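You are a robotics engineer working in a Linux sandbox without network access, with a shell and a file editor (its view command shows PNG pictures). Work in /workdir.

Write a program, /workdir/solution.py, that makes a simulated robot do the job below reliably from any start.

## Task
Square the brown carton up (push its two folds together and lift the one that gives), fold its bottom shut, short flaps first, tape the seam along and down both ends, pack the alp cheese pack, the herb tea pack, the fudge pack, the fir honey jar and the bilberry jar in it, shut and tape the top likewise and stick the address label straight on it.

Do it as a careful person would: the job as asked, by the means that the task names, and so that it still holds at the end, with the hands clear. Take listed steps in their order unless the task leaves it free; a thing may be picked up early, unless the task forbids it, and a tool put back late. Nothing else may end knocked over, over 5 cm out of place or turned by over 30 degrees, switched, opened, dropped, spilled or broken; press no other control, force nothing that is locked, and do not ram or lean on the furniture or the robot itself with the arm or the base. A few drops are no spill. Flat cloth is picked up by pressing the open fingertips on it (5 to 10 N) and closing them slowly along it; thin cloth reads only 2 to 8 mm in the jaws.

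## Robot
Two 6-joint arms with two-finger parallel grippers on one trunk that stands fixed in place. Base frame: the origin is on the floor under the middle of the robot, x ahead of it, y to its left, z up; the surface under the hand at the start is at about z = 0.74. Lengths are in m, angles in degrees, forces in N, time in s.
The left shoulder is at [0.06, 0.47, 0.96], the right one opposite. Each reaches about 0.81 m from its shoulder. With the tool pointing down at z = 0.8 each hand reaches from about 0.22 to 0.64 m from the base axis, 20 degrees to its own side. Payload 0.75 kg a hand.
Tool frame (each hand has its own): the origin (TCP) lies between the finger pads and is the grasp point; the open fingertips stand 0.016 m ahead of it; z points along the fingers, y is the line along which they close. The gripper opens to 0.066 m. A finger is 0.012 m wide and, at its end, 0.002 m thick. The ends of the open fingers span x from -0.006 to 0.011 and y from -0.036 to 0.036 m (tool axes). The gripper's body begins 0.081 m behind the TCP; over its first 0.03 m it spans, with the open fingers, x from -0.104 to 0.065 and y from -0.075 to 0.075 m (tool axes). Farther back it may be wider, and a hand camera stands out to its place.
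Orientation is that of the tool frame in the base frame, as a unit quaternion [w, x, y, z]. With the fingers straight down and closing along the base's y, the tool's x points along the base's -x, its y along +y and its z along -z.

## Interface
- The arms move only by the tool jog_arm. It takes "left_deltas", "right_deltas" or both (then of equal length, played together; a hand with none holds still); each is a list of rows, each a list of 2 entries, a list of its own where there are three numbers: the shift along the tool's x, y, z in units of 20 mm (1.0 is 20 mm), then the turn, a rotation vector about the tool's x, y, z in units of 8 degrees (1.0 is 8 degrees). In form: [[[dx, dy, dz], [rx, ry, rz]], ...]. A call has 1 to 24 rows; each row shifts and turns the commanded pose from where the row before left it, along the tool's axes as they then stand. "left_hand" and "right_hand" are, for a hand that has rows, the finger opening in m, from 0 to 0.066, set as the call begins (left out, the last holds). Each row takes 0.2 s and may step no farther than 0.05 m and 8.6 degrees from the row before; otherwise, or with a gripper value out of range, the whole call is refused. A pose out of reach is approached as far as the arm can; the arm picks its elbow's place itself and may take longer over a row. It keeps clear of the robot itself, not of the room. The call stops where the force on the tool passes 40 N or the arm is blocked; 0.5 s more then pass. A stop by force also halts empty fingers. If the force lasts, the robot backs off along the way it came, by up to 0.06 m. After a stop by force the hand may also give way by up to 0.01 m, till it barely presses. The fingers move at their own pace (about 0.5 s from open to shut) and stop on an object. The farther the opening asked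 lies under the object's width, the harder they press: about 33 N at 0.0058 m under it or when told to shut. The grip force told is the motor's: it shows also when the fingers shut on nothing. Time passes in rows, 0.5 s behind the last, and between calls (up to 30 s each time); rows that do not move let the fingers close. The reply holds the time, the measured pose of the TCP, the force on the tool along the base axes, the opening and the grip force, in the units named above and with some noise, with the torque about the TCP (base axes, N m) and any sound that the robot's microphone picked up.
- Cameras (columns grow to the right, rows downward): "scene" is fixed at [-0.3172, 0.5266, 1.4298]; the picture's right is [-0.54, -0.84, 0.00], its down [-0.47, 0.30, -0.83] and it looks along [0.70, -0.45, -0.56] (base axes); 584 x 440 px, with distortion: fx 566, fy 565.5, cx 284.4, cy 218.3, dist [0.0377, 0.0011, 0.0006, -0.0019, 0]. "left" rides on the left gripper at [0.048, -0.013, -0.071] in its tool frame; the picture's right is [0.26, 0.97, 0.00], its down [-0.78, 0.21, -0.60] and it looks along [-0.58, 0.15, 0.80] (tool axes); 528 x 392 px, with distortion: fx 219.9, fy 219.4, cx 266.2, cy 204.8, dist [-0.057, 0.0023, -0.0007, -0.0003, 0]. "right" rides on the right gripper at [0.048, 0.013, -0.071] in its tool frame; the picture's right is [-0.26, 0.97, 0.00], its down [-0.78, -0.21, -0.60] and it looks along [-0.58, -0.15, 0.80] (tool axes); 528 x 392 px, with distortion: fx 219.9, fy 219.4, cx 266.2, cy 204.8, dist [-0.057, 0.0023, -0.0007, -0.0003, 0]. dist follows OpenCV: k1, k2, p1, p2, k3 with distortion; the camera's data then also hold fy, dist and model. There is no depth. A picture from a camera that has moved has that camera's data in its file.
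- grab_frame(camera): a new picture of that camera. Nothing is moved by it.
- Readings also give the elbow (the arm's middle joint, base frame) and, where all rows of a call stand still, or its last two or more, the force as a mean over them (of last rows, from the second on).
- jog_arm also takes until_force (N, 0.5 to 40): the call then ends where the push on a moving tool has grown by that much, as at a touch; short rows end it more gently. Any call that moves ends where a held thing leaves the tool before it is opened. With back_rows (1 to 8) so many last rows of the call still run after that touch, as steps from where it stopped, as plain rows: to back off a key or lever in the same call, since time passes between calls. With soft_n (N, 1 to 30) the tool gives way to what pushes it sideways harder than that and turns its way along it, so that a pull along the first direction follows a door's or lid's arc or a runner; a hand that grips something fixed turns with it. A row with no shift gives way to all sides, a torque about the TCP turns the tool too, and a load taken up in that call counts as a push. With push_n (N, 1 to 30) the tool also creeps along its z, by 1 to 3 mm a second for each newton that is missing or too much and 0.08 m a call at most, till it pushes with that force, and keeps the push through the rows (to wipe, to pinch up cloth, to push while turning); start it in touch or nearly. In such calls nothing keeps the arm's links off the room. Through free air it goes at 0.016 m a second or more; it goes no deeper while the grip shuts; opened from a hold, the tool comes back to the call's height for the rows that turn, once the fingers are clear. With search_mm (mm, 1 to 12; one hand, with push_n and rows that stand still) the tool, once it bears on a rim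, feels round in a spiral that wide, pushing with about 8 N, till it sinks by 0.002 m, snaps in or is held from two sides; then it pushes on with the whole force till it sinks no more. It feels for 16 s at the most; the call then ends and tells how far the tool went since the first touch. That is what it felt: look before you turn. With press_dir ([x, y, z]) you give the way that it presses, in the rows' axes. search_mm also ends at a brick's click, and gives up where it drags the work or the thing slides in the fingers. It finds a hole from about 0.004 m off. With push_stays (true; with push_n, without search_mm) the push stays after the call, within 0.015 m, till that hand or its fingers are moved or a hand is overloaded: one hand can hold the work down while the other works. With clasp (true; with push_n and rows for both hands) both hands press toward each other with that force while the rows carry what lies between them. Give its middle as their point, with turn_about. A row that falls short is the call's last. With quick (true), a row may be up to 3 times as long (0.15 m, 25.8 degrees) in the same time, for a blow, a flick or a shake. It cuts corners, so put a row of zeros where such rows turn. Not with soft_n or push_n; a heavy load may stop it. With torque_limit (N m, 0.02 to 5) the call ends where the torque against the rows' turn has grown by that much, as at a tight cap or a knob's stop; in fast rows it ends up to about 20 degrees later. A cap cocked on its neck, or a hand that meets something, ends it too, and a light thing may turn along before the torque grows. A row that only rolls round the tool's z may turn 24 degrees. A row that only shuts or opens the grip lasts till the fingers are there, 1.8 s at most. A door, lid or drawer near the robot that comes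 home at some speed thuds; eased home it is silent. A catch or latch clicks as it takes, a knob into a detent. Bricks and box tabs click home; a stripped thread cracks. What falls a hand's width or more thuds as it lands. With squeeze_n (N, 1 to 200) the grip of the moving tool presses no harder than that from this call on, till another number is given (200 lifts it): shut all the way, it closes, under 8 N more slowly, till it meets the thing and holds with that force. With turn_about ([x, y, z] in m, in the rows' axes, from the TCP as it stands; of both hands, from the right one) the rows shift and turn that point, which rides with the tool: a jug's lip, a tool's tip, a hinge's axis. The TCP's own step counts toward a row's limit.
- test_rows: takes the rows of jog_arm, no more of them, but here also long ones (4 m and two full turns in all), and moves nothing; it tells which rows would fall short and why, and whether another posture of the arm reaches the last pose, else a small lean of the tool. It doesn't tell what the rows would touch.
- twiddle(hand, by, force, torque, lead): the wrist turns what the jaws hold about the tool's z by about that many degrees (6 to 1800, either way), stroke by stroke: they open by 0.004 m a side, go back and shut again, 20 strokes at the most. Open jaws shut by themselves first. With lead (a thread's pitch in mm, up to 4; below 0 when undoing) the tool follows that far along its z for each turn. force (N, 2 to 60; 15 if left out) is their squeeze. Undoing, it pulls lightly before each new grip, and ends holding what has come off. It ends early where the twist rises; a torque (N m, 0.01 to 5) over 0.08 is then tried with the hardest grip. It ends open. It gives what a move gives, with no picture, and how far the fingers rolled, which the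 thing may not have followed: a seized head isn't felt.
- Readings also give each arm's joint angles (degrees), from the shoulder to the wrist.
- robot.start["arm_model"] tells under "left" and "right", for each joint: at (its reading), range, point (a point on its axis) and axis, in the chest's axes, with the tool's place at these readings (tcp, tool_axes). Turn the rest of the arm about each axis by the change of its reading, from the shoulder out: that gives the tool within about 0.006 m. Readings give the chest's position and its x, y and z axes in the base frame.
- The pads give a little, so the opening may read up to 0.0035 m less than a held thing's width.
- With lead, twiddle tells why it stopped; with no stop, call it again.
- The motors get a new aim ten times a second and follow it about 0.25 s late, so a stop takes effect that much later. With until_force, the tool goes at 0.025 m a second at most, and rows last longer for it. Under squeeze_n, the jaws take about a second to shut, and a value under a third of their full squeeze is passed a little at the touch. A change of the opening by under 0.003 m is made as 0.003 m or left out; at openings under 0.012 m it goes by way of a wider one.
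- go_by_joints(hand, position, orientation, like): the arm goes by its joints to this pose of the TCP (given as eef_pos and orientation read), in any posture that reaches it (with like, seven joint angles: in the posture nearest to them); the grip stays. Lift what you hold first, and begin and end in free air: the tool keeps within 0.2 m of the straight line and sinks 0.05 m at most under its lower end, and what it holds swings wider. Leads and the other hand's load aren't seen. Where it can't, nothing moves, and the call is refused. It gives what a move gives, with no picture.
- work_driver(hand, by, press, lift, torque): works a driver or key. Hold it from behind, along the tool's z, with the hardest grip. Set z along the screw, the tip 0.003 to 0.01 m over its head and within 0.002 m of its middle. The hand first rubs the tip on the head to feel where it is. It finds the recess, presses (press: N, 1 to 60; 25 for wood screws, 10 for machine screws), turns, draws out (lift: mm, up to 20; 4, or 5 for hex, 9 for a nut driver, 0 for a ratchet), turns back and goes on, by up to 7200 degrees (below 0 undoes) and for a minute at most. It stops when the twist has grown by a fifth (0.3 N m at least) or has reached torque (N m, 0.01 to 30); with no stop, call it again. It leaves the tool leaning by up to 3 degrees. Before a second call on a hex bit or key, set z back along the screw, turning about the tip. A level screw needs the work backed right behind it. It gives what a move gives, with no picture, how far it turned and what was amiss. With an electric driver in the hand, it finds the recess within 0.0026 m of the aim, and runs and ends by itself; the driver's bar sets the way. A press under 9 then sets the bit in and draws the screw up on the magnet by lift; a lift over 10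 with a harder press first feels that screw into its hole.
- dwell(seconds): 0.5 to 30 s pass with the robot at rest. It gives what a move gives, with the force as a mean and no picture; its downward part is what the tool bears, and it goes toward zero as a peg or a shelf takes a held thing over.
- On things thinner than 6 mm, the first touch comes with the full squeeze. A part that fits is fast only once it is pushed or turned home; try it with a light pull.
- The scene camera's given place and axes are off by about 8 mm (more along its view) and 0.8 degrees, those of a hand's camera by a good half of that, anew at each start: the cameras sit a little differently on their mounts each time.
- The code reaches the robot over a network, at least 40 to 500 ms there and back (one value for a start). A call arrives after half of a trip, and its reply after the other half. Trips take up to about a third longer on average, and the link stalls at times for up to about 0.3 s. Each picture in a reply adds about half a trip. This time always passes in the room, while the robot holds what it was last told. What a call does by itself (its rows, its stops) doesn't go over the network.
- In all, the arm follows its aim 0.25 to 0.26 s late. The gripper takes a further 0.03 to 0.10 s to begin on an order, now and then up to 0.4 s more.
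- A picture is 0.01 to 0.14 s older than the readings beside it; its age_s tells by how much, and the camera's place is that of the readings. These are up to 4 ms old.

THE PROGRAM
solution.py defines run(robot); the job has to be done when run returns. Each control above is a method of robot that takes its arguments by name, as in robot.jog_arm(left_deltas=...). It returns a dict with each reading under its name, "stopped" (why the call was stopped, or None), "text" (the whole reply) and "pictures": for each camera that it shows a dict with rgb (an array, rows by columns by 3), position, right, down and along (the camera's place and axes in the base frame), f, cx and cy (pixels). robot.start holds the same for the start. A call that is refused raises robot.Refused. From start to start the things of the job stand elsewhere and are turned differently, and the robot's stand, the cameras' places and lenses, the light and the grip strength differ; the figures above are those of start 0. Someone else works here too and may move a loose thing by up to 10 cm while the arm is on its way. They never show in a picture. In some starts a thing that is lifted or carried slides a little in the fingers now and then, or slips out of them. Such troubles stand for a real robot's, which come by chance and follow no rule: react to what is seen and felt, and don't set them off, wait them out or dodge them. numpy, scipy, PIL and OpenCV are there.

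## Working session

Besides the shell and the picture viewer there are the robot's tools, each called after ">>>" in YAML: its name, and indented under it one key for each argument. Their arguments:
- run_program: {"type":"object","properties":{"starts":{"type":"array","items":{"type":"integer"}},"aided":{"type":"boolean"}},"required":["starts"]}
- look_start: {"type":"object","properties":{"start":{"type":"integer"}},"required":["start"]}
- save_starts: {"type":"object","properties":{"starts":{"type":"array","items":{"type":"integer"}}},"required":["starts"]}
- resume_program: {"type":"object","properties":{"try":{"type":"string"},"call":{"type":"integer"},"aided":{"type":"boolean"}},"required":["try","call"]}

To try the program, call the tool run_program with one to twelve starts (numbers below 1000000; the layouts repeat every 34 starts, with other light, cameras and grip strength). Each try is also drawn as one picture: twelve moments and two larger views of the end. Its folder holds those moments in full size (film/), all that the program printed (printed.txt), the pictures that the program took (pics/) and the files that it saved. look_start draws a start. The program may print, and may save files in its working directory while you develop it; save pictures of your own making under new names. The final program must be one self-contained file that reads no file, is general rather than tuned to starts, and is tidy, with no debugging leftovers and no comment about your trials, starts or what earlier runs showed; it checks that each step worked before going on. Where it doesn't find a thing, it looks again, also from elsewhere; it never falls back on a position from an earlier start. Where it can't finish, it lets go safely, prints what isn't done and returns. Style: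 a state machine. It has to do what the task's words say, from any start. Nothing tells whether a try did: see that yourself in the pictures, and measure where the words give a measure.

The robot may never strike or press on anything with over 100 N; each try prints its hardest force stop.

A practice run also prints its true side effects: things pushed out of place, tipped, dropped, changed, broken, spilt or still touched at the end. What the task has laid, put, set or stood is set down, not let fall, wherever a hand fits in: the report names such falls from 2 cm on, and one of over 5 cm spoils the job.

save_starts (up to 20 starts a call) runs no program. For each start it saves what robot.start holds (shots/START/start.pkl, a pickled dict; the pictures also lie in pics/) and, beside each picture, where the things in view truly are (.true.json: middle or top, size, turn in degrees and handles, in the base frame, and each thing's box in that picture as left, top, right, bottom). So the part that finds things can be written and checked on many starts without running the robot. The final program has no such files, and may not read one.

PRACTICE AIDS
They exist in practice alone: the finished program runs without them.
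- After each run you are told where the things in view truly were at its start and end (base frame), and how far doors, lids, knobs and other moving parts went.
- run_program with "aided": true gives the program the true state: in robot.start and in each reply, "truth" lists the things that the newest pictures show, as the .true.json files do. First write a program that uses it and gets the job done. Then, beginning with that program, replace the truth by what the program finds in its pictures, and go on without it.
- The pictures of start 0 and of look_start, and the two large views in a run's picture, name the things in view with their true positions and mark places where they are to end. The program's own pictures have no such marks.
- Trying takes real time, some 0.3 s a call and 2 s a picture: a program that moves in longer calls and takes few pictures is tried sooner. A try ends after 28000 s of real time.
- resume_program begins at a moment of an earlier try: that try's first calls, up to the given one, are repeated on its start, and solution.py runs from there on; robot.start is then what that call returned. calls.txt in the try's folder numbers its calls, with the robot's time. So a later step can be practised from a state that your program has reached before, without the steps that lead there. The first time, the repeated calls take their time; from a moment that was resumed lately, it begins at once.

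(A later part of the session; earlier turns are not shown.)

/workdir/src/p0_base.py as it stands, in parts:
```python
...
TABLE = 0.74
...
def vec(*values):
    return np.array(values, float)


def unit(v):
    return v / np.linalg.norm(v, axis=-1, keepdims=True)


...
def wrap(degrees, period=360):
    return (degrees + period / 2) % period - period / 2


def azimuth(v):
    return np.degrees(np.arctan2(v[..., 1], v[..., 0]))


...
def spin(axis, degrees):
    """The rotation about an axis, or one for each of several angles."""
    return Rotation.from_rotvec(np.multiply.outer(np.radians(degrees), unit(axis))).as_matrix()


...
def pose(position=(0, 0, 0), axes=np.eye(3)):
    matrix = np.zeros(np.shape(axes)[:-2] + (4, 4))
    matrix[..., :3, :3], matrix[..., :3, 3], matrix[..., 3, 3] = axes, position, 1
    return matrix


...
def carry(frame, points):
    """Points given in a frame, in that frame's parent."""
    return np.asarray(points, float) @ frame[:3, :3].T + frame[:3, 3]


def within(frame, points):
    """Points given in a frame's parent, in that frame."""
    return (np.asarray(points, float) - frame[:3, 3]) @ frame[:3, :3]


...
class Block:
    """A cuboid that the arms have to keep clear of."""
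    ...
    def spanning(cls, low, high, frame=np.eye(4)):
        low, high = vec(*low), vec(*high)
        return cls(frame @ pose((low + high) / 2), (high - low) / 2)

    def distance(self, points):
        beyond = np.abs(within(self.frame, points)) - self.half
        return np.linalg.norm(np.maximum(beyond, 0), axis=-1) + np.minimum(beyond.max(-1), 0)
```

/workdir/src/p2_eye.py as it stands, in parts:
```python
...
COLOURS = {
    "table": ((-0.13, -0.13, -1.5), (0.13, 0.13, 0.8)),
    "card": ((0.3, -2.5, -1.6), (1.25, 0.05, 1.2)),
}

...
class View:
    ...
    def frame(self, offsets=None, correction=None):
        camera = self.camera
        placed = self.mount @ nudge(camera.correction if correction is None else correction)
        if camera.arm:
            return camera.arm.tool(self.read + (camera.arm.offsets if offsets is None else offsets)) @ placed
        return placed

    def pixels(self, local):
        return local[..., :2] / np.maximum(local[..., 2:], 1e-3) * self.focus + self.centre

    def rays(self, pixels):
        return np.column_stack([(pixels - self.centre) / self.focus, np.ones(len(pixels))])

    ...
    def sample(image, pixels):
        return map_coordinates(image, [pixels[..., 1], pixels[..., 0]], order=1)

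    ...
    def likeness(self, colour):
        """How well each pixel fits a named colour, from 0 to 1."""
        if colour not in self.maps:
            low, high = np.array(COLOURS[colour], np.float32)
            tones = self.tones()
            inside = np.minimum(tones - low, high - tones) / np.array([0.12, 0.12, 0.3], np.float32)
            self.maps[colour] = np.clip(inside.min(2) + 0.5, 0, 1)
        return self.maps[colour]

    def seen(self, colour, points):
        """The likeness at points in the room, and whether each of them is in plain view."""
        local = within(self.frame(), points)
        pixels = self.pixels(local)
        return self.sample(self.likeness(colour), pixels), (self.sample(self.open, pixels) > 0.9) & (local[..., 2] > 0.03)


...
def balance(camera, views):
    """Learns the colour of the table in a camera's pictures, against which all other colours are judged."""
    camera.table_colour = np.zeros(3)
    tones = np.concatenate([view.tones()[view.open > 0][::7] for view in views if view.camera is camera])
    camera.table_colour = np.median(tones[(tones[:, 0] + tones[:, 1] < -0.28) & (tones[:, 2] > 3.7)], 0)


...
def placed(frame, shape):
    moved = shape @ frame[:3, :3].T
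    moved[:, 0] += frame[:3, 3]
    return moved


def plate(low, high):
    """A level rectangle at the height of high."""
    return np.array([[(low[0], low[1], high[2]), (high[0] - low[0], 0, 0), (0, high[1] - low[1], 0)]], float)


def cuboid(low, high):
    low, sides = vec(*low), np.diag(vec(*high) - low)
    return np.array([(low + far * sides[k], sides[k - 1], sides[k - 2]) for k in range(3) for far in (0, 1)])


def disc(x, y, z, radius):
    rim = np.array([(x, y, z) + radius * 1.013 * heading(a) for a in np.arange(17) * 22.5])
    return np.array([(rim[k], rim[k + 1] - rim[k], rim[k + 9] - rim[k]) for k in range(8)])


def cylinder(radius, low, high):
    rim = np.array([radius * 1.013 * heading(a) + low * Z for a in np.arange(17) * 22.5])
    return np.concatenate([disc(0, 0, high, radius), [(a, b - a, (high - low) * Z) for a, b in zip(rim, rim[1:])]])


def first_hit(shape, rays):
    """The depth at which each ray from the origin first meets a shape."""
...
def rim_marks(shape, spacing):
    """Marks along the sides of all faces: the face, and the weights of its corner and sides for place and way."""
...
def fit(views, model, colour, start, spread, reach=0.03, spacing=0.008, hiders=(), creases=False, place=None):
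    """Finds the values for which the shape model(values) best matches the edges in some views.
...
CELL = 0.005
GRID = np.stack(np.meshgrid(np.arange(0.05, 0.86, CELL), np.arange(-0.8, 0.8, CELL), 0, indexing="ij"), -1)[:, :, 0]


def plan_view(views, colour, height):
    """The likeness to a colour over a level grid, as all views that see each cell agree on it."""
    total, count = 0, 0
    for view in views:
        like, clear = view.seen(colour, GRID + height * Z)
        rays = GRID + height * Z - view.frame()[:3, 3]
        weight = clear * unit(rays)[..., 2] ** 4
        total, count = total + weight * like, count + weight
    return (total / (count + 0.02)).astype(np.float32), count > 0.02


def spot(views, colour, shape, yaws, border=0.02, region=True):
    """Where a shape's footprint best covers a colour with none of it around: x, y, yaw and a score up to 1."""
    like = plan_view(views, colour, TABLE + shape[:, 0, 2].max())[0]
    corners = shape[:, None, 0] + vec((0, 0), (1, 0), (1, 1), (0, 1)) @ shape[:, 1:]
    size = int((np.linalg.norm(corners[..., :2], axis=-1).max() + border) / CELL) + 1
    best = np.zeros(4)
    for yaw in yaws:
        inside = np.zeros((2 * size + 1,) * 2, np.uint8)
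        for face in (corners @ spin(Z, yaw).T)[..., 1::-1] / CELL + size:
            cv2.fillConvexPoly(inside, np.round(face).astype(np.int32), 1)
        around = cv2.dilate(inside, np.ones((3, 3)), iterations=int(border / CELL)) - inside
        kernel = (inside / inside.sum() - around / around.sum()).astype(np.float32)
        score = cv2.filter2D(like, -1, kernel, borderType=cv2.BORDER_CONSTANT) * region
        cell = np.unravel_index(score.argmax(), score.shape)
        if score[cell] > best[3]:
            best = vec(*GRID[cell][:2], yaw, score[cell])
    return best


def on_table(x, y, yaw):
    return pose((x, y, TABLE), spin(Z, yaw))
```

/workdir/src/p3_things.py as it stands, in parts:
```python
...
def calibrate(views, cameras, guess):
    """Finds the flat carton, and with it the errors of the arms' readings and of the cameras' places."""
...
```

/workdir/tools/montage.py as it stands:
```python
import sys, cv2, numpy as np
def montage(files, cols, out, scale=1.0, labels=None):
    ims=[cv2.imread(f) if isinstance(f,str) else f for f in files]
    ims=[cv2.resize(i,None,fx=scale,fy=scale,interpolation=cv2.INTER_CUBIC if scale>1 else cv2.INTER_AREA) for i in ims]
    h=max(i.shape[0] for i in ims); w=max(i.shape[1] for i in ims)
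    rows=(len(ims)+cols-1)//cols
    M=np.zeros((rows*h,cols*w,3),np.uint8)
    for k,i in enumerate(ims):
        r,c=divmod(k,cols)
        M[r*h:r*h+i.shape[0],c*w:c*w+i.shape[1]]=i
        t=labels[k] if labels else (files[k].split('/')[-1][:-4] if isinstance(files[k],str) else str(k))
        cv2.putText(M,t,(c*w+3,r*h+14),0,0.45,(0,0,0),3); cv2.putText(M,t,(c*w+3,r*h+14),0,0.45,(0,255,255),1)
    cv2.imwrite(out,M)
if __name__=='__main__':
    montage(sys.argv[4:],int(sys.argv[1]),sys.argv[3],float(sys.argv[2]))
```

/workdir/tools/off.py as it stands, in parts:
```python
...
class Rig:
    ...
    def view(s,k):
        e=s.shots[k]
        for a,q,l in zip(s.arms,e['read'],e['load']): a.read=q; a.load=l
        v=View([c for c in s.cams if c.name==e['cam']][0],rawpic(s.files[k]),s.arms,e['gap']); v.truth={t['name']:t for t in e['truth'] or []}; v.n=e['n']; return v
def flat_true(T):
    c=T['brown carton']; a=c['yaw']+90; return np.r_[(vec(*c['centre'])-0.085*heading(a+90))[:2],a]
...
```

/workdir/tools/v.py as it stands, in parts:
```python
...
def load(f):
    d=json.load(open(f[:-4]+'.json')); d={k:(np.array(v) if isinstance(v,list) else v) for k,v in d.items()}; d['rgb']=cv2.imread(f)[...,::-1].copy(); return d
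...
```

View /workdir/start0/pics/000_scene.png

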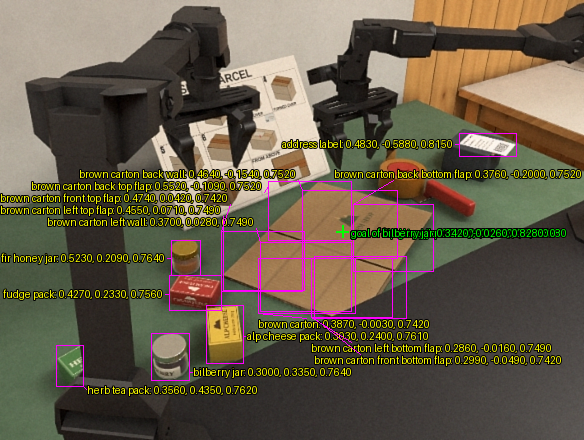

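```bash
cd /workdir; ls runs/041_start1/pics | tail -3; ls runs/039_start1 runs/039_start1/film | head -30; python3 tools/montage.py 2 1.0 tmp/m.png $(ls runs/041_start1/pics/*right.png | tail -1) $(ls runs/039_start1/pics/*scene.png | tail -1); python3 - <<'E'
import json,glob
d=json.load(open(glob.glob('/workdir/shots/0/pics/*scene.true.json')[0]))
for t in (d if isinstance(d,list) else d['things']): print({k:v for k,v in t.items() if k!='box'})
E
```

```text
339_right.png
341_right.json
341_right.png
runs/039_start1:
calls.txt
film
film.png
log.pkl
pics
printed.txt
solution.py

runs/039_start1/film:
00_434s.png
01_435s.png
02_445s.png
03_457s.png
04_461s.png
05_467s.png
06_490s.png
07_504s.png
08_506s.png
09_516s.png
10_518s.png
11_519s.png
{'name': 'brown carton', 'centre': [0.387, -0.003, 0.742], 'size': [0.24, 0.111, 0.004], 'yaw': -63.0, 'tilt': 0, 'foot_top_z': [0.74, 0.743]}
{'name': 'alp cheese pack', 'centre': [0.303, 0.24, 0.761], 'size': [0.085, 0.052, 0.042], 'yaw': -24.0, 'tilt': 0, 'foot_top_z': [0.74, 0.782]}
{'name': 'brown carton inside', 'top': [0.342, -0.026, 0.828], 'size': [0.228, 0.158], 'yaw': -63.0}
{'name': 'herb tea pack', 'centre': [0.356, 0.435, 0.762], 'size': [0.09, 0.05, 0.045], 'yaw': -78.0, 'tilt': 0, 'foot_top_z': [0.74, 0.785]}
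{'name': 'fudge pack', 'centre': [0.427, 0.233, 0.756], 'size': [0.08, 0.048, 0.032], 'yaw': 44.0, 'tilt': 0, 'foot_top_z': [0.74, 0.772]}
{'name': 'fir honey jar', 'centre': [0.523, 0.209, 0.764], 'size': [0.052, 0.052, 0.049], 'yaw': 104.0, 'tilt': 0, 'foot_top_z': [0.74, 0.789]}
{'name': 'bilberry jar', 'centre': [0.3, 0.335, 0.764], 'size': [0.052, 0.052, 0.049], 'yaw': -164.0, 'tilt': 0, 'foot_top_z': [0.74, 0.789]}
{'name': 'address label', 'centre': [0.483, -0.588, 0.815], 'size': [0.076, 0.114, 0.0], 'yaw': -68.0, 'tilt': 0, 'foot_top_z': [0.814, 0.816]}
{'name': 'brown carton left bottom flap', 'centre': [0.286, -0.016, 0.749], 'handles': [[0.268, -0.056, 0.75]], 'moves': 'turns', 'axis': [0.46, -0.89, 0.03], 'pivot': [0.324, 0.004, 0.749], 'now': 0.0, 'shut_open': [90.0, 0.0]}
{'name': 'brown carton front bottom flap', 'centre': [0.299, -0.049, 0.742], 'handles': [[0.25, -0.03, 0.742]], 'moves': 'turns', 'axis': [-0.46, 0.89, 0.0], 'pivot': [0.337, -0.029, 0.742], 'now': 0.0, 'shut_open': [90.0, 0.0]}
{'name': 'brown carton left wall', 'centre': [0.37, 0.028, 0.749], 'moves': 'turns', 'axis': [-0.89, -0.46, 0.0], 'pivot': [0.409, -0.048, 0.75], 'now': 2.0, 'shut_open': [90.0, 0.0]}
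{'name': 'brown carton back bottom flap', 'centre': [0.376, -0.2, 0.752], 'handles': [[0.363, -0.25, 0.752]], 'moves': 'turns', 'axis': [0.46, -0.89, 0.0], 'pivot': [0.415, -0.18, 0.752], 'now': 0.0, 'shut_open': [90.0, 0.0]}
{'name': 'brown carton back wall', 'centre': [0.464, -0.154, 0.752], 'moves': 'turns', 'axis': [-0.89, -0.46, 0.0], 'pivot': [0.519, -0.261, 0.75], 'now': 178.0, 'shut_open': [90.0, 0.0]}
{'name': 'brown carton left top flap', 'centre': [0.455, 0.071, 0.749], 'handles': [[0.486, 0.087, 0.749]], 'moves': 'turns', 'axis': [-0.46, 0.89, -0.03], 'pivot': [0.416, 0.052, 0.749], 'now': 0.0, 'shut_open': [90.0, 0.0]}
{'name': 'brown carton front top flap', 'centre': [0.474, 0.042, 0.742], 'handles': [[0.505, 0.058, 0.742]], 'moves': 'turns', 'axis': [0.46, -0.89, 0.0], 'pivot': [0.436, 0.022, 0.742], 'now': 0.0, 'shut_open': [90.0, 0.0]}
{'name': 'brown carton back top flap', 'centre': [0.552, -0.109, 0.752], 'handles': [[0.583, -0.093, 0.752]], 'moves': 'turns', 'axis': [-0.46, 0.89, 0.0], 'pivot': [0.514, -0.129, 0.752], 'now': 0.0, 'shut_open': [90.0, 0.0]}
```

View /workdir/tmp/m.png

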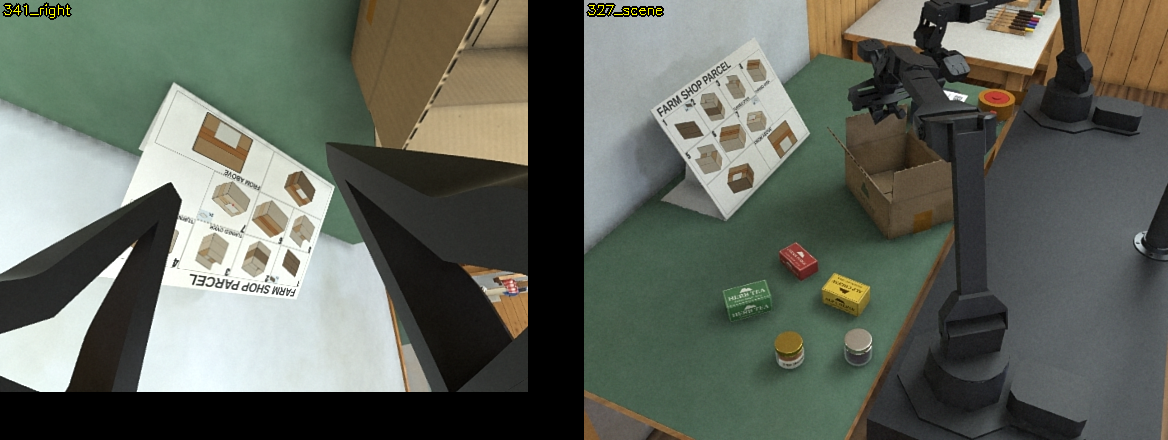

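```bash
cd /workdir; cat tmp/t3.py | head -30; cat > tmp/t4.py <<'E'
exec(open('/workdir/tools/off.py').read())
def load(run):
    R=Rig(run); V=[R.view(k) for k in range(len(R.shots))]
    for c in R.cams: balance(c,V)
    g=spot(V,'card',FLAT,range(-50,51,5),0.03); f=calibrate(V,R.cams,g[:3])
    return R,V,f
if __name__=='__main__':
  ims=[]
  for st in (0,4,19,26):
    R,V,f=load(f'044_start{st}')
    G=np.stack(np.meshgrid(np.arange(0.85,0.08,-0.002),np.arange(0.75,-0.75,-0.002),0.78,indexing='ij'),-1)[:,:,0]
    tot=0;cnt=0
    for v in V:
        loc=within(v.frame(),G); px=v.pixels(loc); w=(v.sample(v.open,px)>0.9)*(loc[...,2]>0.03)*unit(G-v.frame()[:3,3])[...,2]**8
        tot=tot+w[...,None]*np.stack([v.sample(v.rgb[...,k].astype(float),px) for k in (2,1,0)],-1); cnt=cnt+w
    ims.append((tot/(cnt[...,None]+1e-9)).astype(np.uint8))
  cv2.imwrite('tmp/m.png',np.vstack([np.hstack(ims[:2]),np.hstack(ims[2:])]))
E
python3 tmp/t4.py
```

```text
exec(open('/workdir/tools/off.py').read())
cal=pickle.load(open('/workdir/tmp/cal.pkl','rb')); out={}
for st in cal:
    r=Rig(f'044_start{st}')
    for a,o in zip(r.arms,cal[st][0]): a.offsets=o
    for c,(k,t) in zip(r.cams,cal[st][1]): c.correction,c.table_colour=k,t
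    V=[r.view(k) for k in range(len(r.shots))]; T=flat_true(r.truth); fix=on_table(*cal[st][2])@np.linalg.inv(on_table(*T))
    def F(n): t=r.truth[n]; return fix@on_table(*t['centre'][:2],t['yaw'])
    items={'card':placed(on_table(*cal[st][2]),plate((-.12,-.18),(.12,.18,.01)))}
    for n in('alp cheese pack','herb tea pack','fudge pack','fir honey jar','bilberry jar','address label'):
        s=vec(*r.truth[n]['size']); h=0.075 if 'label' in n else s[2]; m=0.3 if 'jar' in n else 0.42
        items[n+' top']=placed(F(n),plate(-s*m,(*(s*m)[:2],h)))
        if 'label' not in n: items[n+' side']=placed(F(n),cylinder(0.022,0.008,0.034)[8:] if 'jar' in n else cuboid((*(-s*.42)[:2],0.006),(*(s*.42)[:2],h-0.01))[:4])
    g=F('red tape gun')@pose((0.141,-0.051,0)); items['handle']=placed(g,plate((-.28,.028),(-.19,.04,.042))); items['disc']=placed(g,disc(-.112,.061,.057,.025)); items['roll']=placed(g,plate((-.069,.055),(-.062,.067,.055)))
    items['feeder']=placed(F('label feeder'),plate((-.045,.036),(.045,.05,.075))); items['table']=placed(on_table(0.5,0.56,0),plate((-.05,-.01),(.05,.01,0)))
    rng=np.random.default_rng(0)
    for v in V:
        t=v.tones()
        for n,sh in items.items():
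            k=rng.integers(len(sh),size=60); P=sh[k,0]+rng.random((60,1))*sh[k,1]+rng.random((60,1))*sh[k,2]; loc=within(v.frame(),P); u=v.pixels(loc)
            ok=(v.sample(v.open,u)>.9)&(loc[:,2]>.03)&(loc[:,2]<(0.42 if v.camera.arm else 3))
            if 'side' in n: ok&=np.isinf(first_hit(placed(np.linalg.inv(v.frame()),placed(F(n[:-5]),plate(-vec(*r.truth[n[:-5]]['size'])*.6,vec(*r.truth[n[:-5]]['size'])*(.6,.6,1)))),v.rays(u)))
            if ok.sum()>15: out.setdefault(n,[]).append(np.stack([v.sample(t[...,c],u[ok]) for c in range(3)],1))
for n,L in out.items():
    a=np.vstack(L); print(f'{n:22s}',len(L),*[np.percentile(a[:,c],[3,15,50,85,97]).round(2) for c in range(3)])
print(np.array([[t for k,t in cal[st][1]] for st in cal]).reshape(-1,9).round(2))
```

View /workdir/tmp/m.png

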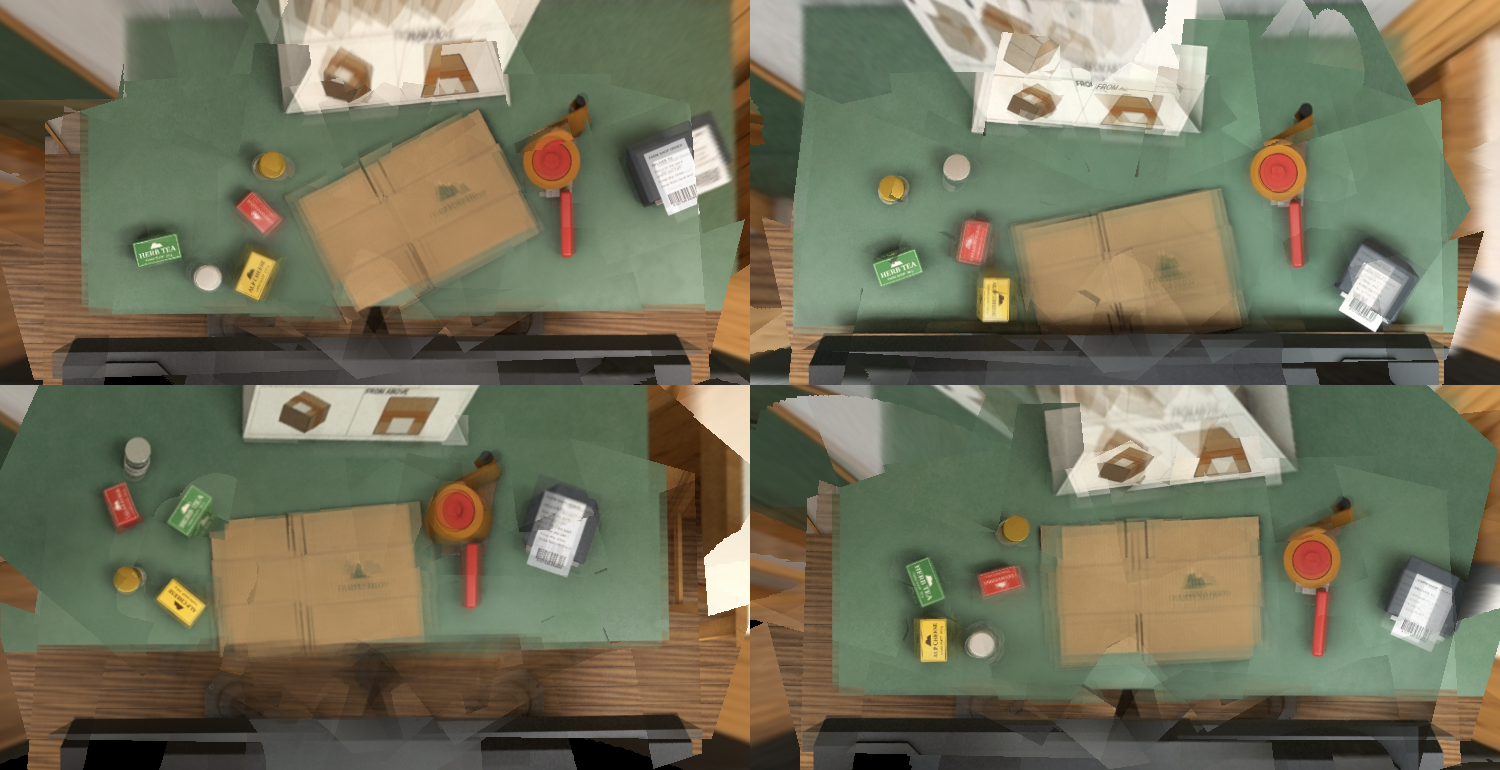

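```bash
cd /workdir; python3 - <<'E'
import re
s=open('src/p2_eye.py').read()
s=s.replace('''    "table": ((-0.13, -0.13, -1.5), (0.13, 0.13, 0.8)),
    "card": ((0.3, -2.5, -1.6), (1.25, 0.05, 1.2)),
''','''    "table": ((-0.1, -0.1, -1.5), (0.11, 0.1, 0.8)),
    "card": ((0.3, -2.5, -1.6), (1.25, 0.05, 1.2)),
    "yellow": ((0.12, -3, -1.2), (0.6, -0.3, 1.5)),
    "red": ((0.52, -0.16, -2), (3, 0.5, 1)),
    "orange": ((0.53, -3, -2), (3, -0.17, 1)),
    "green": ((-1, -1, -1.5), (0.1, -0.08, 1)),
    "white": ((0.1, 0, 0.08), (0.42, 0.45, 2)),
''')
s=s.replace('''        if colour not in self.maps:
''','''        if colour == "anything":
            return 1 - self.likeness("table")
        if colour not in self.maps:
''')
open('src/p2_eye.py','w').write(s)
E
cat > tmp/t5.py <<'E'
exec(open('/workdir/tmp/t4.py').read().split('if __name__')[0])
cache={}
for st in (0,4,8,13,19,20,21,26):
    R,V,f=load(f'044_start{st}'); cache[st]=([a.offsets for a in R.arms],[(c.correction,c.table_colour) for c in R.cams],f.values[:3])
pickle.dump(cache,open('tmp/cal.pkl','wb'))
E
python3 tmp/t5.py
cat >> tools/off.py <<'E'
def survey(st):
    cal=pickle.load(open('/workdir/tmp/cal.pkl','rb'))[st]; r=Rig(f'044_start{st}')
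    for a,o in zip(r.arms,cal[0]): a.offsets=o
    for c,(k,t) in zip(r.cams,cal[1]): c.correction,c.table_colour=k,t
    r.V=[r.view(k) for k in range(len(r.shots))]; r.flat=cal[2]; r.fix=on_table(*cal[2])@np.linalg.inv(on_table(*flat_true(r.truth))); return r
def crop(v,shapes,centre,size=0.2,out=380,colour=None):
    loc=within(v.frame(),centre); u=v.pixels(loc); k=out/(2*size*v.focus[0]/np.linalg.norm(loc)); M=np.array([[k,0,out/2-k*u[0]],[0,k,out/2-k*u[1]]])
    im=v.rgb[...,::-1]
    if colour: im=(im*(0.35+0.65*v.likeness(colour)[...,None])).astype(np.uint8)
    im=cv2.warpAffine(np.ascontiguousarray(im),M,(out,out),flags=cv2.INTER_CUBIC)
    for sh in shapes:
        f,p,w=rim_marks(sh,size/35); L=placed(np.linalg.inv(v.frame()),sh); P=np.einsum('nk,nkj->nj',p,L[f]); q=v.pixels(P)
        ok=(P[:,2]>0.02)&(first_hit(L,v.rays(q))>P[:,2]-0.004)
        for x,y in np.clip(q[ok]*k+M[:,2],-99,9999): cv2.circle(im,(int(x*8),int(y*8)),7,(255,255,0),-1,cv2.LINE_AA,3)
    return im
def tiles(ims,cols,name='/workdir/tmp/m.png'):
    ims=list(ims)+[ims[0]*0]*(-len(ims)%cols); cv2.imwrite(name,np.vstack([np.hstack(ims[i:i+cols]) for i in range(0,len(ims),cols)]))
def nearest(V,p,n):
    def cost(v):
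        loc=within(v.frame(),p); return np.linalg.norm(loc)/v.focus[0]*220+9*(v.sample(v.open,v.pixels(loc)[None])[0]<.9 or loc[2]<0)+0.2*np.linalg.norm(loc[:2])/np.linalg.norm(loc)
    return sorted(V,key=cost)[:n]
E
cat > tmp/t6.py <<'E'
exec(open('/workdir/tools/off.py').read())
r=survey(26); t=r.truth['red tape gun']; print(t); G=r.fix@on_table(*t['centre'][:2],t['yaw'])@pose((0.141,-0.051,0))
sh=[placed(G,s) for s in (cuboid((-.294,.022,.012),(-.165,.046,.046)),placed(pose((-.112,.061,0)),cylinder(.0545,.004,.054)),cylinder(.0125,.004,.054))]
c=carry(G,(-.13,.04,.03)); ims=[crop(v,sh,c,0.2) for v in nearest(r.V,c,5)]
t=r.truth['address label']; L=r.fix@on_table(*t['centre'][:2],t['yaw']); print(t,r.truth['label feeder']); t=r.truth['label feeder'];F=r.fix@on_table(*t['centre'][:2],t['yaw'])
c=carry(L,(0,0,.06)); ims+=[crop(v,[placed(L,plate((-.038,-.057),(.038,.057,.075))),placed(F,cuboid((-.06,-.059,0),(.06,.059,.074)))],c,0.12) for v in nearest(r.V,c,3)]
tiles(ims,4)
E
python3 tmp/t6.py
```

```text
{'name': 'red tape gun', 'centre': [0.461, -0.375, 0.769], 'size': [0.307, 0.125, 0.058], 'yaw': -5.0, 'tilt': 0, 'foot_top_z': [0.74, 0.798], 'handles': [[0.366, -0.385, 0.769]]}
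{'name': 'address label', 'centre': [0.396, -0.58, 0.815], 'size': [0.076, 0.114, 0.0], 'yaw': -114.0, 'tilt': 0, 'foot_top_z': [0.814, 0.816]} {'name': 'label feeder', 'centre': [0.419, -0.59, 0.777], 'size': [0.12, 0.118, 0.075], 'yaw': -114.0, 'tilt': 0, 'foot_top_z': [0.74, 0.815]}
```

View /workdir/tmp/m.png

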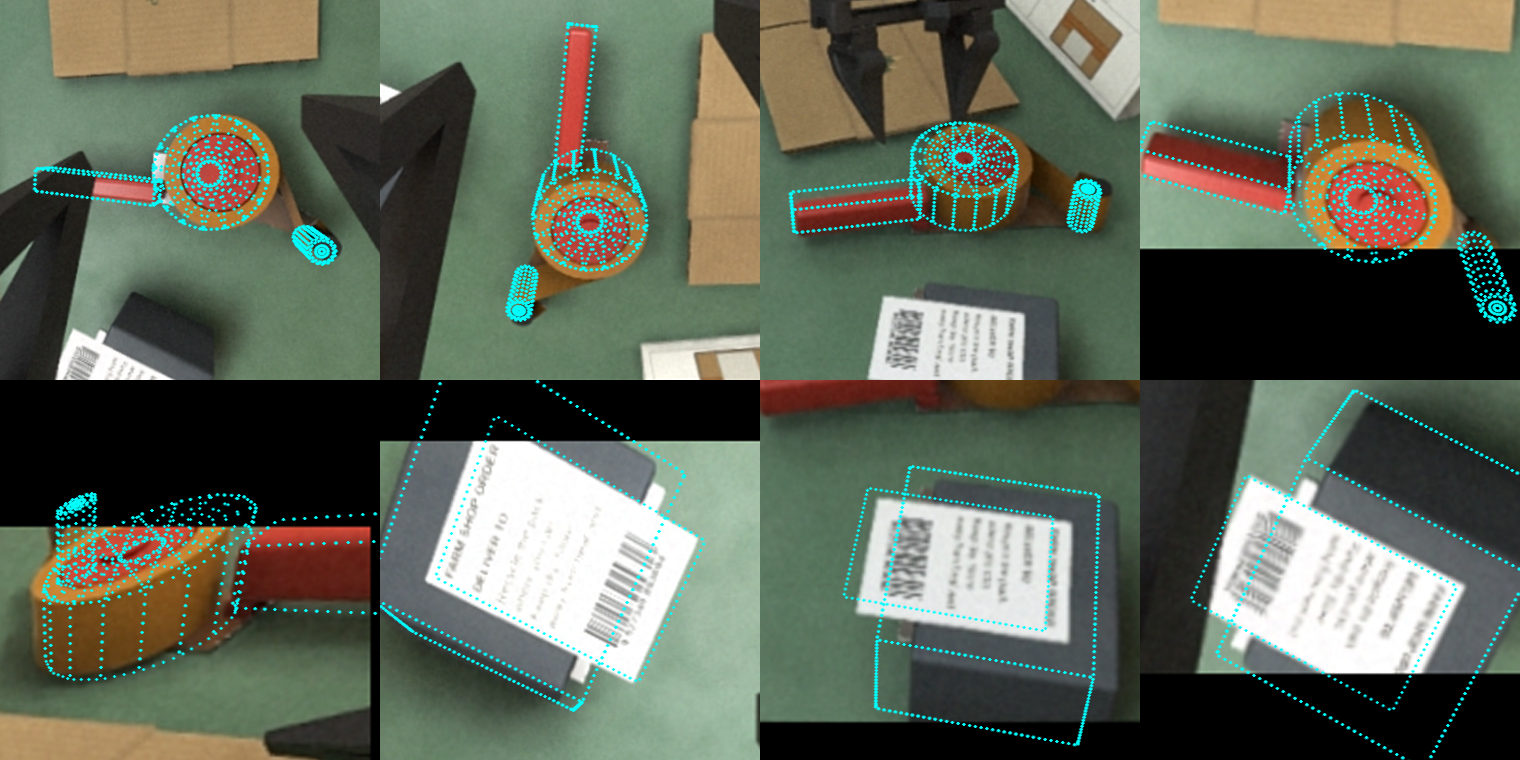

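```bash
cd /workdir; cat >> src/p3_things.py <<'E'


@dataclass
class Thing:
    """Something that stands on the table: how it looks, how big it is and where it was last seen."""
    name: str
    colour: str
    face: np.ndarray        # the level part of it that has this colour
    shape: np.ndarray
    low: np.ndarray         # two corners of a cuboid round it
    high: np.ndarray
    yaws: range
    outline: str = "anything"
    place: np.ndarray = None

    @property
    def frame(self):
        return on_table(*self.place)

    @property
    def block(self):
        return Block.spanning(self.low, self.high, self.frame)

    def find(self, views, region, hiders=()):
        """Looks for the thing over some cells of the grid and keeps its place. Tells whether it was found."""
        *guess, score = spot(views, self.colour, self.face, self.yaws, 0.015, region)
        return score > 0.2 and self.refine(views, guess, hiders)

    def refine(self, views, guess, hiders=()):
        result = fit(views, lambda values: placed(on_table(*values), self.shape), self.outline, guess,
                     (0.015, 0.015, 15 if len(self.yaws) > 1 else 1e-3), reach=0.012, spacing=0.005, hiders=hiders)
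        self.last = result
        if result.support > 0.3:
            self.place = result.values
        return result.support > 0.3


def pack(name, colour, length, width, height):
    low, high = vec(-length / 2, -width / 2, 0), vec(length / 2, width / 2, height)
    return Thing(name, colour, plate(low, high), cuboid(low, high), low, high, range(-90, 90, 10))


def jar(name, colour):
    return Thing(name, colour, disc(0, 0, 0.049, 0.025), cylinder(0.0255, 0.004, 0.049),
                 vec(-0.026, -0.026, 0), vec(0.026, 0.026, 0.049), range(1))


def goods():
    return [pack("herb tea pack", "green", 0.09, 0.05, 0.045), pack("alp cheese pack", "yellow", 0.085, 0.052, 0.042),
            pack("fudge pack", "red", 0.08, 0.048, 0.032), jar("fir honey jar", "yellow"), jar("bilberry jar", "white")]


# The tape gun's frame has its origin at the end of the roller, z along the roller and x from the handle to the nose.
ROLL = vec(-0.112, 0.061, 0)
HANDLE = cuboid((-0.294, 0.0235, 0.012), (-0.165, 0.0445, 0.046))
GUN = np.concatenate([HANDLE, placed(pose(ROLL), cylinder(0.0545, 0.004, 0.054)),
                      placed(pose(ROLL), disc(0, 0, 0.004, 0.0545))])


def tape_gun():
    face = np.concatenate([plate((-0.294, 0.023), (-0.165, 0.045, 0.05)), disc(*ROLL[:2], 0.05, 0.036)])
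    return Thing("tape gun", "red", face, GUN, vec(-0.296, -0.015, 0), vec(0.015, 0.117, 0.058), range(-40, 41, 4))


# The label's frame has x along the label, from its free end toward the feeder's back.
FEEDER = 0.075
LABEL = plate((-0.057, -0.038), (0.057, 0.038, 0))


def address_label():
    face = placed(pose(FEEDER * Z), LABEL)
    return Thing("address label", "white", face, face, vec(-0.035, -0.062, 0), vec(0.087, 0.062, FEEDER),
                 range(-60, 61, 6), "white")


def near(point, radius):
    """The cells of the grid round a point."""
    return np.linalg.norm(GRID[..., :2] - point[:2], axis=-1) < radius


def table_edge(views):
    """How far ahead the table begins."""
    table = plan_view(views, "table", TABLE)[0][:, np.abs(GRID[0, :, 1]) < 0.55] > 0.5
    return np.percentile(GRID[np.argmax(table[:, table.any(0)], 0), 0, 0], 25)


def leaflet_block(views, beyond):
    """The room that the leaflet takes up at the back of the table, found from the white along its foot."""
    white = (plan_view(views, "white", TABLE + 0.005)[0] > 0.5) & (GRID[..., 0] > beyond) & (np.abs(GRID[..., 1]) < 0.45)
    cells = GRID[cv2.morphologyEx(white.astype(np.uint8), cv2.MORPH_OPEN, np.ones((1, 17))) > 0]
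    foot = cells[:, 0].min() if len(cells) else GRID[-1, 0, 0]
    return Block.spanning((0, -0.36, -0.1), (0.2, 0.36, 0.31), pose((foot - 0.01, 0, TABLE), spin(Y, 22)))
E
cat > tmp/t6.py <<'E'
exec(open('/workdir/tools/off.py').read())
ims=[]
for st in (0,4,8,13,19,20,21,26):
    r=survey(st); V=r.V; t0=time.time(); out=''
    free=Block.spanning((-.14,-.2,-1),(.14,.2,1),on_table(*r.flat)).distance(GRID+TABLE*Z)>0.01
    for g in goods()+[tape_gun(),address_label()]:
        t=r.truth[g.name if 'gun' not in g.name else 'red tape gun']; F=r.fix@on_table(*t['centre'][:2],t['yaw']+90*('label' in g.name))
        if 'gun' in g.name: F=F@pose((0.141,-0.051,0))
        reg=free&((GRID[...,1]<0) if g.name in('tape gun','address label') else (GRID[...,1]>0))
        s=spot(V,g.colour,g.face,g.yaws,0.015,reg)[3]
        ok=g.find(V,reg)
        if ok:
            free&=g.block.distance(GRID+(TABLE+.01)*Z)>0.015
            out+=f' | {s:.2f} {g.last.support:.2f} {np.linalg.norm(g.place[:2]-F[:2,3])*1000:.0f} {wrap(g.place[2]-azimuth(F[:3,0]),180)*("jar" not in g.name):.0f}'
        else: out+=f' | {s:.2f} NO'
    lb=leaflet_block(V,r.flat[0]+0.1); L=[t for n,t in r.truth.items() if 'leaf' in n or 'card' in n or 'sheet' in n]
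    print(st,out,f'edge {table_edge(V):.3f} foot {carry(lb.frame,(-.1,0,-.105))[0]:.3f}',f'{time.time()-t0:.1f}s',[(t['centre'],t.get('size'),t.get('yaw'),t.get('tilt')) for t in L])
print(list(r.truth))
E
python3 tmp/t6.py
```

```text
0  | 0.54 0.61 3 1 | 0.50 0.32 217 65 | 0.65 0.85 3 -0 | 0.33 0.32 242 0 | 0.71 0.73 1 -0 | 0.70 0.65 6 -1 | 0.79 0.76 4 -0 edge 0.220 foot 0.640 8.0s []
4  | 0.50 0.67 3 0 | 0.42 NO | 0.62 0.81 2 0 | 0.75 0.69 4 -0 | 0.68 0.88 3 -0 | 0.67 0.64 10 0 | 0.87 0.83 3 -0 edge 0.205 foot 0.590 8.6s [([0.702, 0.076, 0.873], [0.42, 0.193, 0.265], -95.0, 0)]
8  | 0.41 0.81 3 -0 | 0.50 0.80 4 0 | 0.57 0.83 2 -0 | 0.60 0.53 1 -0 | 0.74 0.89 3 -0 | 0.72 0.60 8 -1 | 0.87 0.80 3 0 edge 0.195 foot 0.660 9.0s [([0.77, -0.124, 0.873], [0.42, 0.193, 0.265], -91.0, 0)]
13  | 0.30 NO | 0.72 0.91 3 1 | 0.70 0.88 4 1 | 0.59 0.76 3 -0 | 0.65 0.85 4 -0 | 0.64 0.68 10 1 | 0.85 0.83 3 0 edge 0.195 foot 0.600 8.3s [([0.734, -0.009, 0.873], [0.42, 0.193, 0.265], -101.0, 0)]
19  | 0.51 0.63 1 0 | 0.76 0.81 1 1 | 0.80 0.79 2 0 | 0.75 0.71 1 -0 | 0.73 0.84 4 0 | 0.55 0.68 6 0 | 0.86 0.79 0 0 edge 0.330 foot 0.750 8.0s []
20  | 0.51 0.64 2 -0 | 0.52 0.66 2 0 | 0.73 0.65 2 -1 | 0.58 0.60 3 -0 | 0.72 0.90 1 0 | 0.65 0.51 4 -1 | 0.86 0.89 6 -0 edge 0.220 foot 0.630 8.3s []
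21  | 0.43 0.72 4 1 | 0.45 NO | 0.67 0.90 3 0 | 0.73 0.75 4 0 | 0.77 0.55 3 -0 | 0.71 0.52 10 -0 | 0.84 0.74 4 0 edge 0.230 foot 0.665 8.6s [([0.779, -0.1, 0.873], [0.42, 0.193, 0.265], -99.0, 0)]
26  | 0.62 0.70 5 -0 | 0.51 0.67 5 0 | 0.70 0.85 2 0 | 0.75 0.94 5 -0 | 0.62 0.78 3 0 | 0.69 0.62 10 1 | 0.84 0.62 5 1 edge 0.225 foot 0.645 8.9s []
['alp cheese pack', 'brown carton inside', 'herb tea pack', 'fudge pack', 'fir honey jar', 'bilberry jar', 'address label', 'brown carton left bottom flap', 'brown carton front bottom flap', 'brown carton back bottom flap', 'brown carton left wall', 'brown carton right bottom flap', 'brown carton back wall', 'brown carton right wall', 'brown carton left top flap', 'brown carton front top flap', 'brown carton', 'brown carton right top flap', 'red tape gun', 'label feeder', 'brown carton back top flap']
```

```bash
cd /workdir; cat > tmp/t7.py <<'E'
exec(open('/workdir/tools/off.py').read())
ims=[]
for st,name,col in ((0,'alp cheese pack','yellow'),(21,'alp cheese pack','yellow'),(13,'herb tea pack','green')):
    r=survey(st); t=r.truth[name]; c=carry(r.fix,t['centre'])
    ims+=[crop(v,[],c,0.08,250) for v in nearest(r.V,c,4)]
    for k in (col,'anything'):
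        P=plan_view(r.V,k,0.783)[0]; i,j=int((c[0]-.05)/CELL),int((c[1]+.8)/CELL); ims.append(cv2.cvtColor(cv2.resize((P[i-25:i+25,j-25:j+25][::-1,::-1]*255).astype(np.uint8),(250,250)),cv2.COLOR_GRAY2BGR))
tiles(ims,6)
E
python3 tmp/t7.py
```

```text
(no output)
```

View /workdir/tmp/m.png

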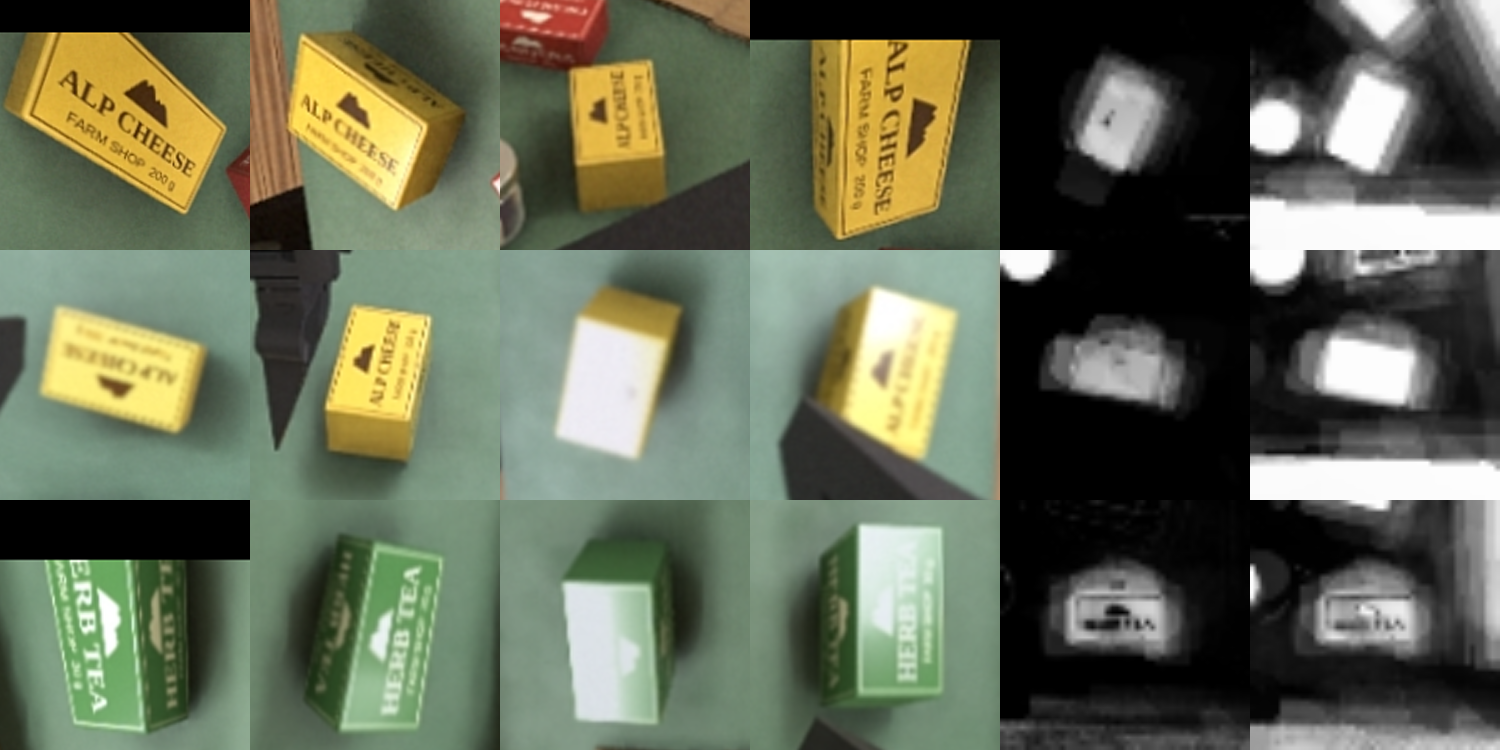

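```bash
cd /workdir; python3 - <<'E'
s=open('src/p2_eye.py').read()
s=s.replace('''            return 1 - self.likeness("table")
''','''            return cv2.morphologyEx(1 - self.likeness("table"), cv2.MORPH_CLOSE, np.ones((5, 5)))
''')
s=s.replace('''    like = plan_view(views, colour, TABLE + shape[:, 0, 2].max())[0]
''','''    like = cv2.morphologyEx(plan_view(views, colour, TABLE + shape[:, 0, 2].max()), cv2.MORPH_CLOSE, np.ones((3, 3)))
''')
s=s.replace('''    return (total / (count + 0.02)).astype(np.float32), count > 0.02''','''    return (total / (count + 0.02)).astype(np.float32)''')
s=s.replace('''def plan_view(views, colour, height):
    """The likeness to a colour over a level grid, as all views that see each cell agree on it."""
    total, count = 0, 0
    for view in views:
        like, clear = view.seen(colour, GRID + height * Z)
        rays = GRID + height * Z - view.frame()[:3, 3]
        weight = clear * unit(rays)[..., 2] ** 4
        total, count = total + weight * like, count + weight
    return (total / (count + 0.02)).astype(np.float32)
''','''def plan_view(views, colour, height, region=True):
    """The likeness to a colour over cells of a level grid, as all views that see each cell agree on it."""
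    region = np.broadcast_to(region, GRID.shape[:2])
    points = GRID[region] + height * Z
    total, count = 0, 0
    for view in views:
        like, clear = view.seen(colour, points)
        weight = clear * unit(points - view.frame()[:3, 3])[:, 2] ** 4
        total, count = total + weight * like, count + weight
    plan = np.zeros(region.shape, np.float32)
    plan[region] = total / (count + 0.02)
    return plan
''')
s=s.replace('''    like = cv2.morphologyEx(plan_view(views, colour, TABLE + shape[:, 0, 2].max()), cv2.MORPH_CLOSE, np.ones((3, 3)))
''','')
s=s.replace('''    best = np.zeros(4)
    for yaw in yaws:''','''    cells = cv2.dilate(np.uint8(region & EVERYWHERE), np.ones((2 * size + 1,) * 2)) > 0
    like = cv2.morphologyEx(plan_view(views, colour, TABLE + shape[:, 0, 2].max(), cells), cv2.MORPH_CLOSE,
                            np.ones((3, 3)))
    best = np.zeros(4)
    for yaw in yaws:''')
s=s.replace('''[:, :, 0]


def plan_view(views, colour, height, region=True):''','''[:, :, 0]
EVERYWHERE = np.ones(GRID.shape[:2], bool)


def plan_view(views, colour, height, region=EVERYWHERE):''').replace('''    region = np.broadcast_to(region, GRID.shape[:2])
''','').replace('region=True):','region=EVERYWHERE):').replace('np.uint8(region & EVERYWHERE)','np.uint8(region)')
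open('src/p2_eye.py','w').write(s)
s=open('src/p3_things.py').read()
a=s.index('    def find(self'); b=s.index('def pack(')
s=s[:a]+'''    def find(self, views, region, hiders=()):
        """Looks for the thing over some cells of the grid and keeps its place. Tells whether it was found."""
        best = 0.35
        for _ in range(3):
            *guess, score = spot(views, self.colour, self.face, self.yaws, 0.015, region)
            if score < 0.15 or best > 0.55:
                break
            result = fit(views, lambda values: placed(on_table(*values), self.shape), self.outline, guess,
                         (0.015, 0.015, 15 if len(self.yaws) > 1 else 1e-3), 0.012, 0.005, hiders)
            if result.support > best:
                best, self.place, self.last = result.support, result.values, (score, result.support)
            region = region & ~near(vec(*guess), 0.04)
        return best > 0.35


'''+s[b:]
s=s.replace('plan_view(views, "table", TABLE)[0]','plan_view(views, "table", TABLE)').replace('TABLE + 0.005)[0] > 0.5','TABLE + 0.005) > 0.5')
open('src/p3_things.py','w').write(s)
s=open('tmp/t6.py').read()
s=s.replace("s=spot(V,g.colour,g.face,g.yaws,0.015,reg)[3]","s=0").replace("{s:.2f} {g.last.support:.2f}","{g.last[0]:.2f} {g.last[1]:.2f}").replace(",[(t['centre'],t.get('size'),t.get('yaw'),t.get('tilt')) for t in L]","").replace("print(list(r.truth))","")
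open('tmp/t6.py','w').write(s)
E
python3 tmp/t6.py
```

```text
0  | 0.65 0.58 2 1 | 0.49 0.79 2 0 | 0.68 0.83 3 -0 | 0.74 0.94 1 0 | 0.70 0.66 1 -0 | 0.70 0.58 5 -1 | 0.79 0.76 4 -0 edge 0.220 foot 0.640 7.8s
4  | 0.61 0.60 3 0 | 0.41 0.52 1 0 | 0.65 0.75 2 0 | 0.76 0.66 4 -0 | 0.67 0.88 3 -0 | 0.67 0.64 10 0 | 0.86 0.83 3 -0 edge 0.205 foot 0.590 7.4s
8  | 0.46 0.84 3 -0 | 0.50 0.78 4 0 | 0.60 0.81 2 -0 | 0.60 0.52 1 -0 | 0.74 0.89 3 -0 | 0.72 0.56 8 -1 | 0.86 0.80 3 0 edge 0.195 foot 0.660 7.6s
13  | 0.00 NO | 0.71 0.89 3 1 | 0.72 0.85 4 1 | 0.59 0.74 3 -0 | 0.65 0.80 4 -0 | 0.64 0.64 10 1 | 0.84 0.83 3 0 edge 0.195 foot 0.600 8.0s
19  | 0.61 0.62 1 -0 | 0.76 0.73 1 1 | 0.83 0.77 2 0 | 0.75 0.55 1 -0 | 0.70 0.81 4 0 | 0.56 0.65 5 0 | 0.86 0.79 0 0 edge 0.330 foot 0.750 7.0s
20  | 0.59 0.61 3 -0 | 0.52 0.64 2 -0 | 0.75 0.59 2 -1 | 0.58 0.60 3 -0 | 0.71 0.82 1 0 | 0.64 0.46 4 -1 | 0.86 0.89 6 -0 edge 0.220 foot 0.630 8.4s
21  | 0.49 0.72 4 1 | 0.41 0.83 1 1 | 0.68 0.89 3 0 | 0.73 0.70 4 0 | 0.77 0.47 4 -0 | 0.71 0.48 10 -0 | 0.85 0.74 4 0 edge 0.230 foot 0.665 9.3s
26  | 0.70 0.67 5 -0 | 0.50 0.60 5 0 | 0.72 0.82 2 0 | 0.75 0.94 5 -0 | 0.60 0.77 3 0 | 0.69 0.59 10 1 | 0.84 0.62 5 1 edge 0.225 foot 0.645 7.2s
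```

```bash
cd /workdir; cat > tmp/t7.py <<'E'
exec(open('/workdir/tools/off.py').read())
r=survey(13); V=r.V; g=goods()[0]; t=r.truth[g.name]; print(t)
free=(Block.spanning((-.14,-.2,-1),(.14,.2,1),on_table(*r.flat)).distance(GRID+TABLE*Z)>0.01)&(GRID[...,1]>0)
s=spot(V,g.colour,g.face,g.yaws,0.015,free); print(s)
f=fit(V,lambda v:placed(on_table(*v),g.shape),'anything',s[:3],(.015,.015,15),.012,.005); print(f)
c=carry(r.fix,t['centre']); tiles([crop(v,[placed(on_table(*f.values),g.shape)],c,0.08,250,'anything') for v in nearest(V,c,6)],6)
E
python3 tmp/t7.py
```

```text
{'name': 'herb tea pack', 'centre': [0.319, 0.277, 0.762], 'size': [0.09, 0.05, 0.045], 'yaw': -89.0, 'tilt': 0, 'foot_top_z': [0.74, 0.785]}
[ 0.33   0.25  30.     0.316]
Fit(values=array([ 0.332,  0.255, 35.068]), spread=array([0.001, 0.001, 1.096]), support=np.float64(0.17170111287758347), marks=np.int64(2506))
```

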